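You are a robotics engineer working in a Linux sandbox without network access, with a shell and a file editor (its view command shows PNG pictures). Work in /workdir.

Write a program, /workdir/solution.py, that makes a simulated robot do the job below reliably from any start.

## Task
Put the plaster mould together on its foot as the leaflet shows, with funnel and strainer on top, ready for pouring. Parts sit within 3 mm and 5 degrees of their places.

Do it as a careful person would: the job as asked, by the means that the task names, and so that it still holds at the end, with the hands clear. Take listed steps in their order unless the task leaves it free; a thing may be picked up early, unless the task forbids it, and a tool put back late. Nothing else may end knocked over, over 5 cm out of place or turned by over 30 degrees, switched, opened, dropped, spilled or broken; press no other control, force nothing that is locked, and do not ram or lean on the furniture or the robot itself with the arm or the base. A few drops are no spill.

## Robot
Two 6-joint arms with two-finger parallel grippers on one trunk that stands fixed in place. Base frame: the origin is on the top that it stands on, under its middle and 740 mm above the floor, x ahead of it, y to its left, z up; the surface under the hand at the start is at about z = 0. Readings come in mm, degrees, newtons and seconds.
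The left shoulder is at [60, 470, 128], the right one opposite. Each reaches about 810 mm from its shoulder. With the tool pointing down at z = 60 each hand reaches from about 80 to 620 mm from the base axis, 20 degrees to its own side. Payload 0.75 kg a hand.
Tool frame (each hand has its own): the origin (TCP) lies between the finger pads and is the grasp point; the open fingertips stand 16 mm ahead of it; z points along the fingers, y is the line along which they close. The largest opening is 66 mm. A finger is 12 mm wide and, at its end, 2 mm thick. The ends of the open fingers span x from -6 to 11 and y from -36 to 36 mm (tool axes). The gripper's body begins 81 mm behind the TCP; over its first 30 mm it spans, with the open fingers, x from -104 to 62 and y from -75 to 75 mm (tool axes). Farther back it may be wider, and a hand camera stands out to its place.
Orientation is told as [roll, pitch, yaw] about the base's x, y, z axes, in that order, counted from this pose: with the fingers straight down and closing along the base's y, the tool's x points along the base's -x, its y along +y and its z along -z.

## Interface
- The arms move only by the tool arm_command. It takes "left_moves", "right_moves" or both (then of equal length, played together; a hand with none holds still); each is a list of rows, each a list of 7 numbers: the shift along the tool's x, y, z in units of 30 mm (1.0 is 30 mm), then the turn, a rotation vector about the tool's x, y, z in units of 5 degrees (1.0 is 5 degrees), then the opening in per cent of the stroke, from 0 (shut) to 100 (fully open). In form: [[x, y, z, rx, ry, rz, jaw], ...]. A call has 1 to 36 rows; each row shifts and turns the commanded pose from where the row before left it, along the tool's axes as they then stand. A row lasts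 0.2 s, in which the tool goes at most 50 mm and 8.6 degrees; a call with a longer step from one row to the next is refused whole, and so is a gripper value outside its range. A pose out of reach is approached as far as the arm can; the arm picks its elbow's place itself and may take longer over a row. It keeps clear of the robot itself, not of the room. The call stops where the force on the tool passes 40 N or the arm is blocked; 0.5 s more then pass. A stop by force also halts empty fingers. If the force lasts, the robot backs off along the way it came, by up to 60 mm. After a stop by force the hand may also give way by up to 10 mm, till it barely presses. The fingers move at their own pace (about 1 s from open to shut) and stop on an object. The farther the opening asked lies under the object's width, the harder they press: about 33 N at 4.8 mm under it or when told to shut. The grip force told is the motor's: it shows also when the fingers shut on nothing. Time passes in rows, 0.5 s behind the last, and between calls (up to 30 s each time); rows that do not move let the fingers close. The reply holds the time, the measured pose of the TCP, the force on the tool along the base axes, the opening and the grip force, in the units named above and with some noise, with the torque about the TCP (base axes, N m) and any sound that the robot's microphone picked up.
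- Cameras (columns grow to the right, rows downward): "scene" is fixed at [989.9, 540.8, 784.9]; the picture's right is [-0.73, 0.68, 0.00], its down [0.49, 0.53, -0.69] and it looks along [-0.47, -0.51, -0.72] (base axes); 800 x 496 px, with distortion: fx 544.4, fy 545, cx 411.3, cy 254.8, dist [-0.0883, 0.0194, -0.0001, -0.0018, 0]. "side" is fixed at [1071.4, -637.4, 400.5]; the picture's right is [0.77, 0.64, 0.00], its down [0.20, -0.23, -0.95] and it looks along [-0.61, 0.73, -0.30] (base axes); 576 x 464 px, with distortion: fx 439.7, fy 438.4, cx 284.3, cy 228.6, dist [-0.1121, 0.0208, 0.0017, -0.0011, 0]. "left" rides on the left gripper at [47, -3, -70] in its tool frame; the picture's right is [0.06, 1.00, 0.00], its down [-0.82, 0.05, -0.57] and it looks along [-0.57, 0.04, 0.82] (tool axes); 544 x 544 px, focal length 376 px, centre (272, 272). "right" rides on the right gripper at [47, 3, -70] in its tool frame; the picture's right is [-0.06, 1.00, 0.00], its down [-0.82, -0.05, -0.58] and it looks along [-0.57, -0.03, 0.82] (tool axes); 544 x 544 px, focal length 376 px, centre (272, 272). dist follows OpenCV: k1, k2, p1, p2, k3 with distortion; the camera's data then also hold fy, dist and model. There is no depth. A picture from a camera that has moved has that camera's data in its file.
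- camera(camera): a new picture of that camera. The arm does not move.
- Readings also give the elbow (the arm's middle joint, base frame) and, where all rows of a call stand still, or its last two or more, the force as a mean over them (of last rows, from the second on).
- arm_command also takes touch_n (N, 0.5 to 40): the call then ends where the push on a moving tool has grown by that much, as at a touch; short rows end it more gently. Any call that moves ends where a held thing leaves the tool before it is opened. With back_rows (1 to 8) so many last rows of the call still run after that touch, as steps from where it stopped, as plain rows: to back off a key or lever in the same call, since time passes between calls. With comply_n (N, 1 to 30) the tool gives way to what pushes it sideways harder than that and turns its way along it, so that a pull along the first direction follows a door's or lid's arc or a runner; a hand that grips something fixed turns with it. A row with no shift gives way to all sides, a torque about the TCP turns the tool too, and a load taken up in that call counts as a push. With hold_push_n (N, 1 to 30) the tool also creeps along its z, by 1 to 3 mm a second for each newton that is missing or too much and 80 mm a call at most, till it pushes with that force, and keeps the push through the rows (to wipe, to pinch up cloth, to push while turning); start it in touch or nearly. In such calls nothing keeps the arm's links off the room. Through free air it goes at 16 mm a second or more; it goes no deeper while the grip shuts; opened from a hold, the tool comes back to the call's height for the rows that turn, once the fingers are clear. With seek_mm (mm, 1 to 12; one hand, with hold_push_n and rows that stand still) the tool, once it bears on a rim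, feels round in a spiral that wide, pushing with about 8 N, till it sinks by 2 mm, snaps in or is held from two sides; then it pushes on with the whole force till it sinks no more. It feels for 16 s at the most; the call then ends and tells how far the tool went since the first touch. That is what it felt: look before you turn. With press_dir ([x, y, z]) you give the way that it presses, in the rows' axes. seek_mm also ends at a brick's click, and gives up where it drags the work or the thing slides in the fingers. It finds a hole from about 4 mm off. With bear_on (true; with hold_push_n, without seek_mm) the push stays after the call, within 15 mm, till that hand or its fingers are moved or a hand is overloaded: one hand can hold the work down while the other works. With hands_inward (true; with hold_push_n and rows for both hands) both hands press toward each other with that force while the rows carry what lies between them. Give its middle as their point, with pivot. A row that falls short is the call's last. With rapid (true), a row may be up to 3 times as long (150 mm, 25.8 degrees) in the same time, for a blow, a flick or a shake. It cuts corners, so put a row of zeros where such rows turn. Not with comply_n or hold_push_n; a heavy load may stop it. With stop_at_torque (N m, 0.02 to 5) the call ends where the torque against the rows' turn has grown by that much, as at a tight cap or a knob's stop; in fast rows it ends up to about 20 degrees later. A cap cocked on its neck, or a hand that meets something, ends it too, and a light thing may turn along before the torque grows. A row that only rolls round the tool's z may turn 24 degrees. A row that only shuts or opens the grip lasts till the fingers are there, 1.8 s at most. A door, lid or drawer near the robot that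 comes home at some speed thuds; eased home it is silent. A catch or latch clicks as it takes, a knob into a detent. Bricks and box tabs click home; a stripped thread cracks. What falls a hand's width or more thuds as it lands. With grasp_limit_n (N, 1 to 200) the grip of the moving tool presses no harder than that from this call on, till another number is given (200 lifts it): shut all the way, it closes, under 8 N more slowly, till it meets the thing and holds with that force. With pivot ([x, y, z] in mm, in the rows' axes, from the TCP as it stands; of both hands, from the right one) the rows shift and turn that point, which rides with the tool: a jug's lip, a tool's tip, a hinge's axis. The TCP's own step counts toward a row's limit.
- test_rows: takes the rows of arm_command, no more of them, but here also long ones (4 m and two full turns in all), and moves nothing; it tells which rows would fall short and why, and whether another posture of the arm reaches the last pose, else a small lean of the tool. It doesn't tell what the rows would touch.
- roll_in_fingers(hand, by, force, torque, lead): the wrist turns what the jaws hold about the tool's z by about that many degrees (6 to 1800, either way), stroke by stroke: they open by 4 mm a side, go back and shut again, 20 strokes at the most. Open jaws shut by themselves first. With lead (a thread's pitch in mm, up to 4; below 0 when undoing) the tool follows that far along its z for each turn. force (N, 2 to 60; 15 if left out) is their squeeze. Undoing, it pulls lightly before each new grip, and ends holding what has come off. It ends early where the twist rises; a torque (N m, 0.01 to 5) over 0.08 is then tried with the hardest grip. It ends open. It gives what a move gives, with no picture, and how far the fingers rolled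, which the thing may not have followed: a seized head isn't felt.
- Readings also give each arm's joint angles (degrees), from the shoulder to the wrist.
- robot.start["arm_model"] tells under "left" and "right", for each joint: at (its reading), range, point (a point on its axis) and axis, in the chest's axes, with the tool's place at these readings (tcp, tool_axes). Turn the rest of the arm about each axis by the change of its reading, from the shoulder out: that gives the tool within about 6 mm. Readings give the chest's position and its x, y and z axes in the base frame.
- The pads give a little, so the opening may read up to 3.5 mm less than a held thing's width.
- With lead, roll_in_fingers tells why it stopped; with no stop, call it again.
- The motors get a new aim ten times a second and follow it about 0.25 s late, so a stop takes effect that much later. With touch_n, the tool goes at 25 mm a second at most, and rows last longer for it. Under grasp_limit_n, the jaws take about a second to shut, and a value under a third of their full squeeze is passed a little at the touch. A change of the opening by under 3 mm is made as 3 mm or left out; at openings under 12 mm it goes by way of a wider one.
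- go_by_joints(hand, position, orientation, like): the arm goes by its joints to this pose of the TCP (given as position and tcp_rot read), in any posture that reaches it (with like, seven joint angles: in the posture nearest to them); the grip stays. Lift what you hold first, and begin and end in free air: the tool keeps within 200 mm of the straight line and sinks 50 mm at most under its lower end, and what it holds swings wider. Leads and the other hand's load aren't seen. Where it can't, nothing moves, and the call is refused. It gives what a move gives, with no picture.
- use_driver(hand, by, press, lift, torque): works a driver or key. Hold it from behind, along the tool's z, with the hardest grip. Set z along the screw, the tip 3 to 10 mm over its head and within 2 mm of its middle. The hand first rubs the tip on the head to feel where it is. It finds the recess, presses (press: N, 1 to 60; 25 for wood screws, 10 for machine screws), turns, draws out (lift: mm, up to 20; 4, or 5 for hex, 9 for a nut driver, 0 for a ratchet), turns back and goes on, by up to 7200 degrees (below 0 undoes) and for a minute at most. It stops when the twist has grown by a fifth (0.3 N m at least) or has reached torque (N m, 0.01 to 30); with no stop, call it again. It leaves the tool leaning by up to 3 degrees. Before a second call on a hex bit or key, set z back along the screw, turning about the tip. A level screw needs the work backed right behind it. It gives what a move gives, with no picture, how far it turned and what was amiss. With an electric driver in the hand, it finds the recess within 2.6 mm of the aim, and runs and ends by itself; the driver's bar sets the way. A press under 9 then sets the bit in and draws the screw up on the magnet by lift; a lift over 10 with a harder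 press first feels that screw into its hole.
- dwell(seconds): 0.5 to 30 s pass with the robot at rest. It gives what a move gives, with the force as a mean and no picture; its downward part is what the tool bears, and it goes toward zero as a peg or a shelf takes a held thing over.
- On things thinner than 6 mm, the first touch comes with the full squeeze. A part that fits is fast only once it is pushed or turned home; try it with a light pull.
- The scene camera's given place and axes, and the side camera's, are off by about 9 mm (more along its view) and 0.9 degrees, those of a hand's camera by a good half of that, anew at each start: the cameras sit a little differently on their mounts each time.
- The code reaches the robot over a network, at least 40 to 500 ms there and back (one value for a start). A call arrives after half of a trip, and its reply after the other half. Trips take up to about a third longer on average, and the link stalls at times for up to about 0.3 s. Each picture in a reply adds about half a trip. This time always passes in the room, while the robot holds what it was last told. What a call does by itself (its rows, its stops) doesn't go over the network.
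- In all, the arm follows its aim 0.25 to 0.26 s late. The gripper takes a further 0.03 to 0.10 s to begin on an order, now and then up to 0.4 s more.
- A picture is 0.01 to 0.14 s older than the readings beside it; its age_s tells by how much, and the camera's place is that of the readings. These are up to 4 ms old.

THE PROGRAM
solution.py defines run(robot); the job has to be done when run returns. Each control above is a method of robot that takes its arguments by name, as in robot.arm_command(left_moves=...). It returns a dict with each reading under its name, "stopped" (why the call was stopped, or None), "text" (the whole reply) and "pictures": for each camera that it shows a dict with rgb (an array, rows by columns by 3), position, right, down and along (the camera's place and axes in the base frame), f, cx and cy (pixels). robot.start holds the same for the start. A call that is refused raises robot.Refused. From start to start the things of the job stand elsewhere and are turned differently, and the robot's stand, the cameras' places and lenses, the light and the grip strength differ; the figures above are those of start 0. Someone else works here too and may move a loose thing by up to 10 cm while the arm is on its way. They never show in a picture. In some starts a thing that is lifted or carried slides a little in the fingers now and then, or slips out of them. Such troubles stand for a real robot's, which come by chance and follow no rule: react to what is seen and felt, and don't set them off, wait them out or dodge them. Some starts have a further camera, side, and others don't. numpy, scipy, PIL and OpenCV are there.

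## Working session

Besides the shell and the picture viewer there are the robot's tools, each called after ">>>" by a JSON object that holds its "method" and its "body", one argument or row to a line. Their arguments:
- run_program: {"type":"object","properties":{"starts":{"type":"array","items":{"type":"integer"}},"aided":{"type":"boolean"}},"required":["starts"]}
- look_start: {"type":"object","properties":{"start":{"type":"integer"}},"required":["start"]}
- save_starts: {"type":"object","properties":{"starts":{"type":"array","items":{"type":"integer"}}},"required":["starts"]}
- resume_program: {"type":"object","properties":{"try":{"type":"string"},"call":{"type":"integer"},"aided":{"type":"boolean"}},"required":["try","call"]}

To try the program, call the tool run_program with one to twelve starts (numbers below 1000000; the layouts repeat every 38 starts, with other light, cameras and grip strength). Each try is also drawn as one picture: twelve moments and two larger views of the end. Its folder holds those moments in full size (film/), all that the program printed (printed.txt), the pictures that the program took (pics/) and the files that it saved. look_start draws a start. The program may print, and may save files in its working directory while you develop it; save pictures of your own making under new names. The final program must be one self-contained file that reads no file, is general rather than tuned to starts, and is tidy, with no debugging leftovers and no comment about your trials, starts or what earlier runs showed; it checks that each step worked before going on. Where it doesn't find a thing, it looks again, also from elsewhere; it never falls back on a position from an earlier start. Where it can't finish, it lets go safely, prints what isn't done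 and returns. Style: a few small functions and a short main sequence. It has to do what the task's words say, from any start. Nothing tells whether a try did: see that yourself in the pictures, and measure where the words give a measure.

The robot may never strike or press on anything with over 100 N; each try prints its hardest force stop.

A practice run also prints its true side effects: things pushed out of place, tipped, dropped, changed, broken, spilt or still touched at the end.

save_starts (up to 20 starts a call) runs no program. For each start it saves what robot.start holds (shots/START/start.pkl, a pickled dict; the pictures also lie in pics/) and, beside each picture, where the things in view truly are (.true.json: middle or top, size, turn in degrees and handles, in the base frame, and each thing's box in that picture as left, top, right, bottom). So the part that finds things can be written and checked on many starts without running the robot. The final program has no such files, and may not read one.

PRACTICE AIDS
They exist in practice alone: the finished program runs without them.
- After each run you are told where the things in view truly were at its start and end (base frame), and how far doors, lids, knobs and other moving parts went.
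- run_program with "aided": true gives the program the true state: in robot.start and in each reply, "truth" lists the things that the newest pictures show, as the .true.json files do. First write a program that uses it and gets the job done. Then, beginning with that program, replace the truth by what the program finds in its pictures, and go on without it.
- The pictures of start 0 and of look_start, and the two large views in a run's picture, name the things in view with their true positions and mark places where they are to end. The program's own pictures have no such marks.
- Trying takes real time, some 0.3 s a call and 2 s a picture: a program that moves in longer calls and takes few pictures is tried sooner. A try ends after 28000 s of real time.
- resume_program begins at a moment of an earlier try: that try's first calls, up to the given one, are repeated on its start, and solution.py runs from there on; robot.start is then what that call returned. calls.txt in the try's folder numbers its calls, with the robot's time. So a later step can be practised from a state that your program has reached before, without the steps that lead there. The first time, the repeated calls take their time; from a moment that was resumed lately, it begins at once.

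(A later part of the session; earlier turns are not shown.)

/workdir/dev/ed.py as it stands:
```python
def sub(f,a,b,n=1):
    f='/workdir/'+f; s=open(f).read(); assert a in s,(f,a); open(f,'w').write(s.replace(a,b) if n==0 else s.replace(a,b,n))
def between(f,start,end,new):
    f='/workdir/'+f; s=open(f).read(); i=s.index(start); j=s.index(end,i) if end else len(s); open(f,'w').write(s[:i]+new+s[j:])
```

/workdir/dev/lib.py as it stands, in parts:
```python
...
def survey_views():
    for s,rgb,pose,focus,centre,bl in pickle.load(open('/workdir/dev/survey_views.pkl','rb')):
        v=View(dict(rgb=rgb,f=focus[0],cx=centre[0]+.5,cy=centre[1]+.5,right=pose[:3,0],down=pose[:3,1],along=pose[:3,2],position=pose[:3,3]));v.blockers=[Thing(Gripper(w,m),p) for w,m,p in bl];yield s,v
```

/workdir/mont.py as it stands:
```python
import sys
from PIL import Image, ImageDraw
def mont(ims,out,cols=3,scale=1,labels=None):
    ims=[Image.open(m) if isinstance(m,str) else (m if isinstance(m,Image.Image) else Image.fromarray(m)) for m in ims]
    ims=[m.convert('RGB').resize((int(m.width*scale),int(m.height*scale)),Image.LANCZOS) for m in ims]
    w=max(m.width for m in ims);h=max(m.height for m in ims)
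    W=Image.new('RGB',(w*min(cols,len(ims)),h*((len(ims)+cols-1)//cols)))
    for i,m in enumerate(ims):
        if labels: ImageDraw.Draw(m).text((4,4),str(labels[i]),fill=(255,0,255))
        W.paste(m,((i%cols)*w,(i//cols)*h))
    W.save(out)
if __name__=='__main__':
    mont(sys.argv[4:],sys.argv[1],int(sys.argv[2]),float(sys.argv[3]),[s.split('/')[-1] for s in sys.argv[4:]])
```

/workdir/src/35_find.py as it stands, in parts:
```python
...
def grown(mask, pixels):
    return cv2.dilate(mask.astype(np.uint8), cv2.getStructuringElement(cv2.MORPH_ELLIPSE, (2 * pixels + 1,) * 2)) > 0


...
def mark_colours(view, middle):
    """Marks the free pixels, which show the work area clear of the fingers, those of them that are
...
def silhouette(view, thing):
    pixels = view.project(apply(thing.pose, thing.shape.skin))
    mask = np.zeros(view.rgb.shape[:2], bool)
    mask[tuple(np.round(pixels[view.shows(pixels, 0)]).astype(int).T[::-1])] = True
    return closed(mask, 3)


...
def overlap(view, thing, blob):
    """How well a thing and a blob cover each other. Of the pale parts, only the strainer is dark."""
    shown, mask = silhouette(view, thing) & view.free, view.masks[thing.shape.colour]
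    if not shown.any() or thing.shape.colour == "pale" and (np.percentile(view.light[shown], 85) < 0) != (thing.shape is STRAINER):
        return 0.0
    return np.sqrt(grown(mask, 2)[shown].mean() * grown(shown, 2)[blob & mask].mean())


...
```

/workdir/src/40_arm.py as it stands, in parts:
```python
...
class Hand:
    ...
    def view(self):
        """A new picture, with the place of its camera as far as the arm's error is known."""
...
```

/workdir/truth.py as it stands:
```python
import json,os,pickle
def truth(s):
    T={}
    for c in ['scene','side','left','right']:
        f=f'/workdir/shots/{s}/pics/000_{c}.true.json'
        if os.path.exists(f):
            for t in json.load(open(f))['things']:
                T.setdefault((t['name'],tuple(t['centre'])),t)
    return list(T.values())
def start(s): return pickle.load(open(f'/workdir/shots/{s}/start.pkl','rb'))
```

View /workdir/v/a.png

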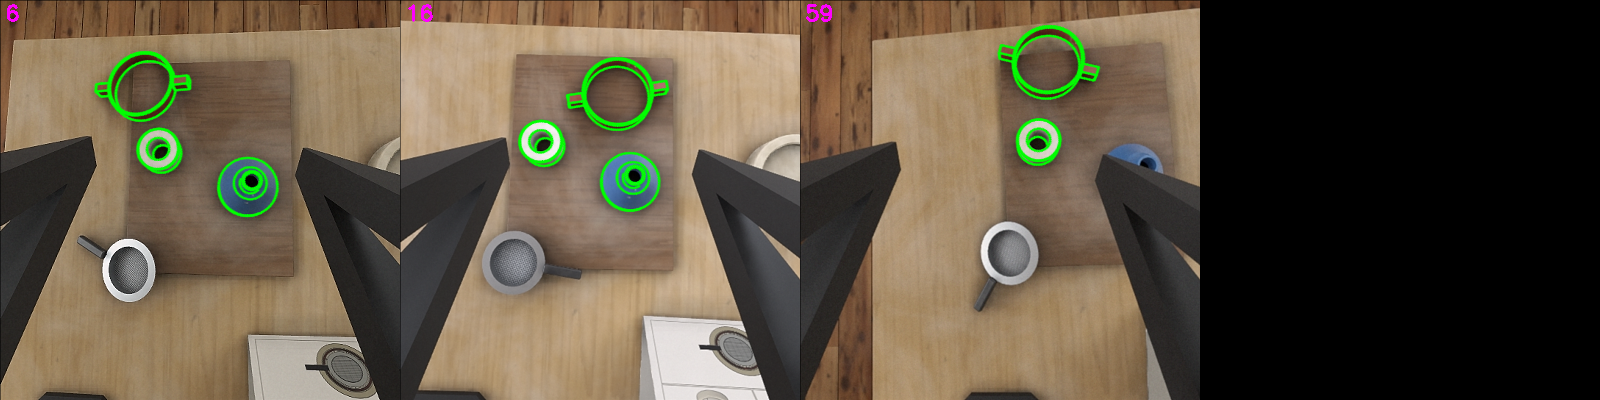

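```bash
cd /workdir; grep -n "def " src/35_find.py
```

```text
7:def loose(shape, reach=12):
13:def grown(mask, pixels):
17:def closed(mask, pixels):
21:def mark_colours(view, middle):
37:def silhouette(view, thing):
44:def in_plain_view(view, thing):
49:def resting_things(shape):
56:def explain(view, maps, seed, blob, shapes, known):
75:def overlap(view, thing, blob):
83:def find_parts(view, shapes, known):
108:def bare_spots(view):
```

```bash
cd /workdir/dev; cat > e3.py <<'EOF'
from ed import *
between('src/35_find.py','def overlap','def find_parts','''def overlap(view, thing, blob):
    """How well a thing and a blob of its colour cover each other."""
    shown, mask = silhouette(view, thing) & view.free, view.masks[thing.shape.colour]
    return np.sqrt(grown(mask, 2)[shown].mean() * grown(shown, 2)[blob & mask].mean()) if shown.any() else 0.0


''')
EOF
python e3.py; OMP_NUM_THREADS=1 OPENBLAS_NUM_THREADS=1 python t19.py | grep -v "ok wall"; cat > t20.py <<'EOF'
from lib import *
V=list(survey_views());ims=[]
for i in (6,16,59):
    s,v=V[i];mark_colours(v,0);im=v.rgb.copy();im[v.masks['pale']]=(255,0,255);im[v.masks['blue']]=(0,255,255);im[v.masks['red']]=(255,255,0);im[~v.free]//=2;ims.append(im)
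cv2.imwrite('../v/b.png',np.hstack(ims)[...,::-1])
EOF
python t20.py
```

```text
16 47 MISS slip strainer 0
{'ok': 131, 'MISS': 1} time 4.4313713026718355 6.515355587005615
```

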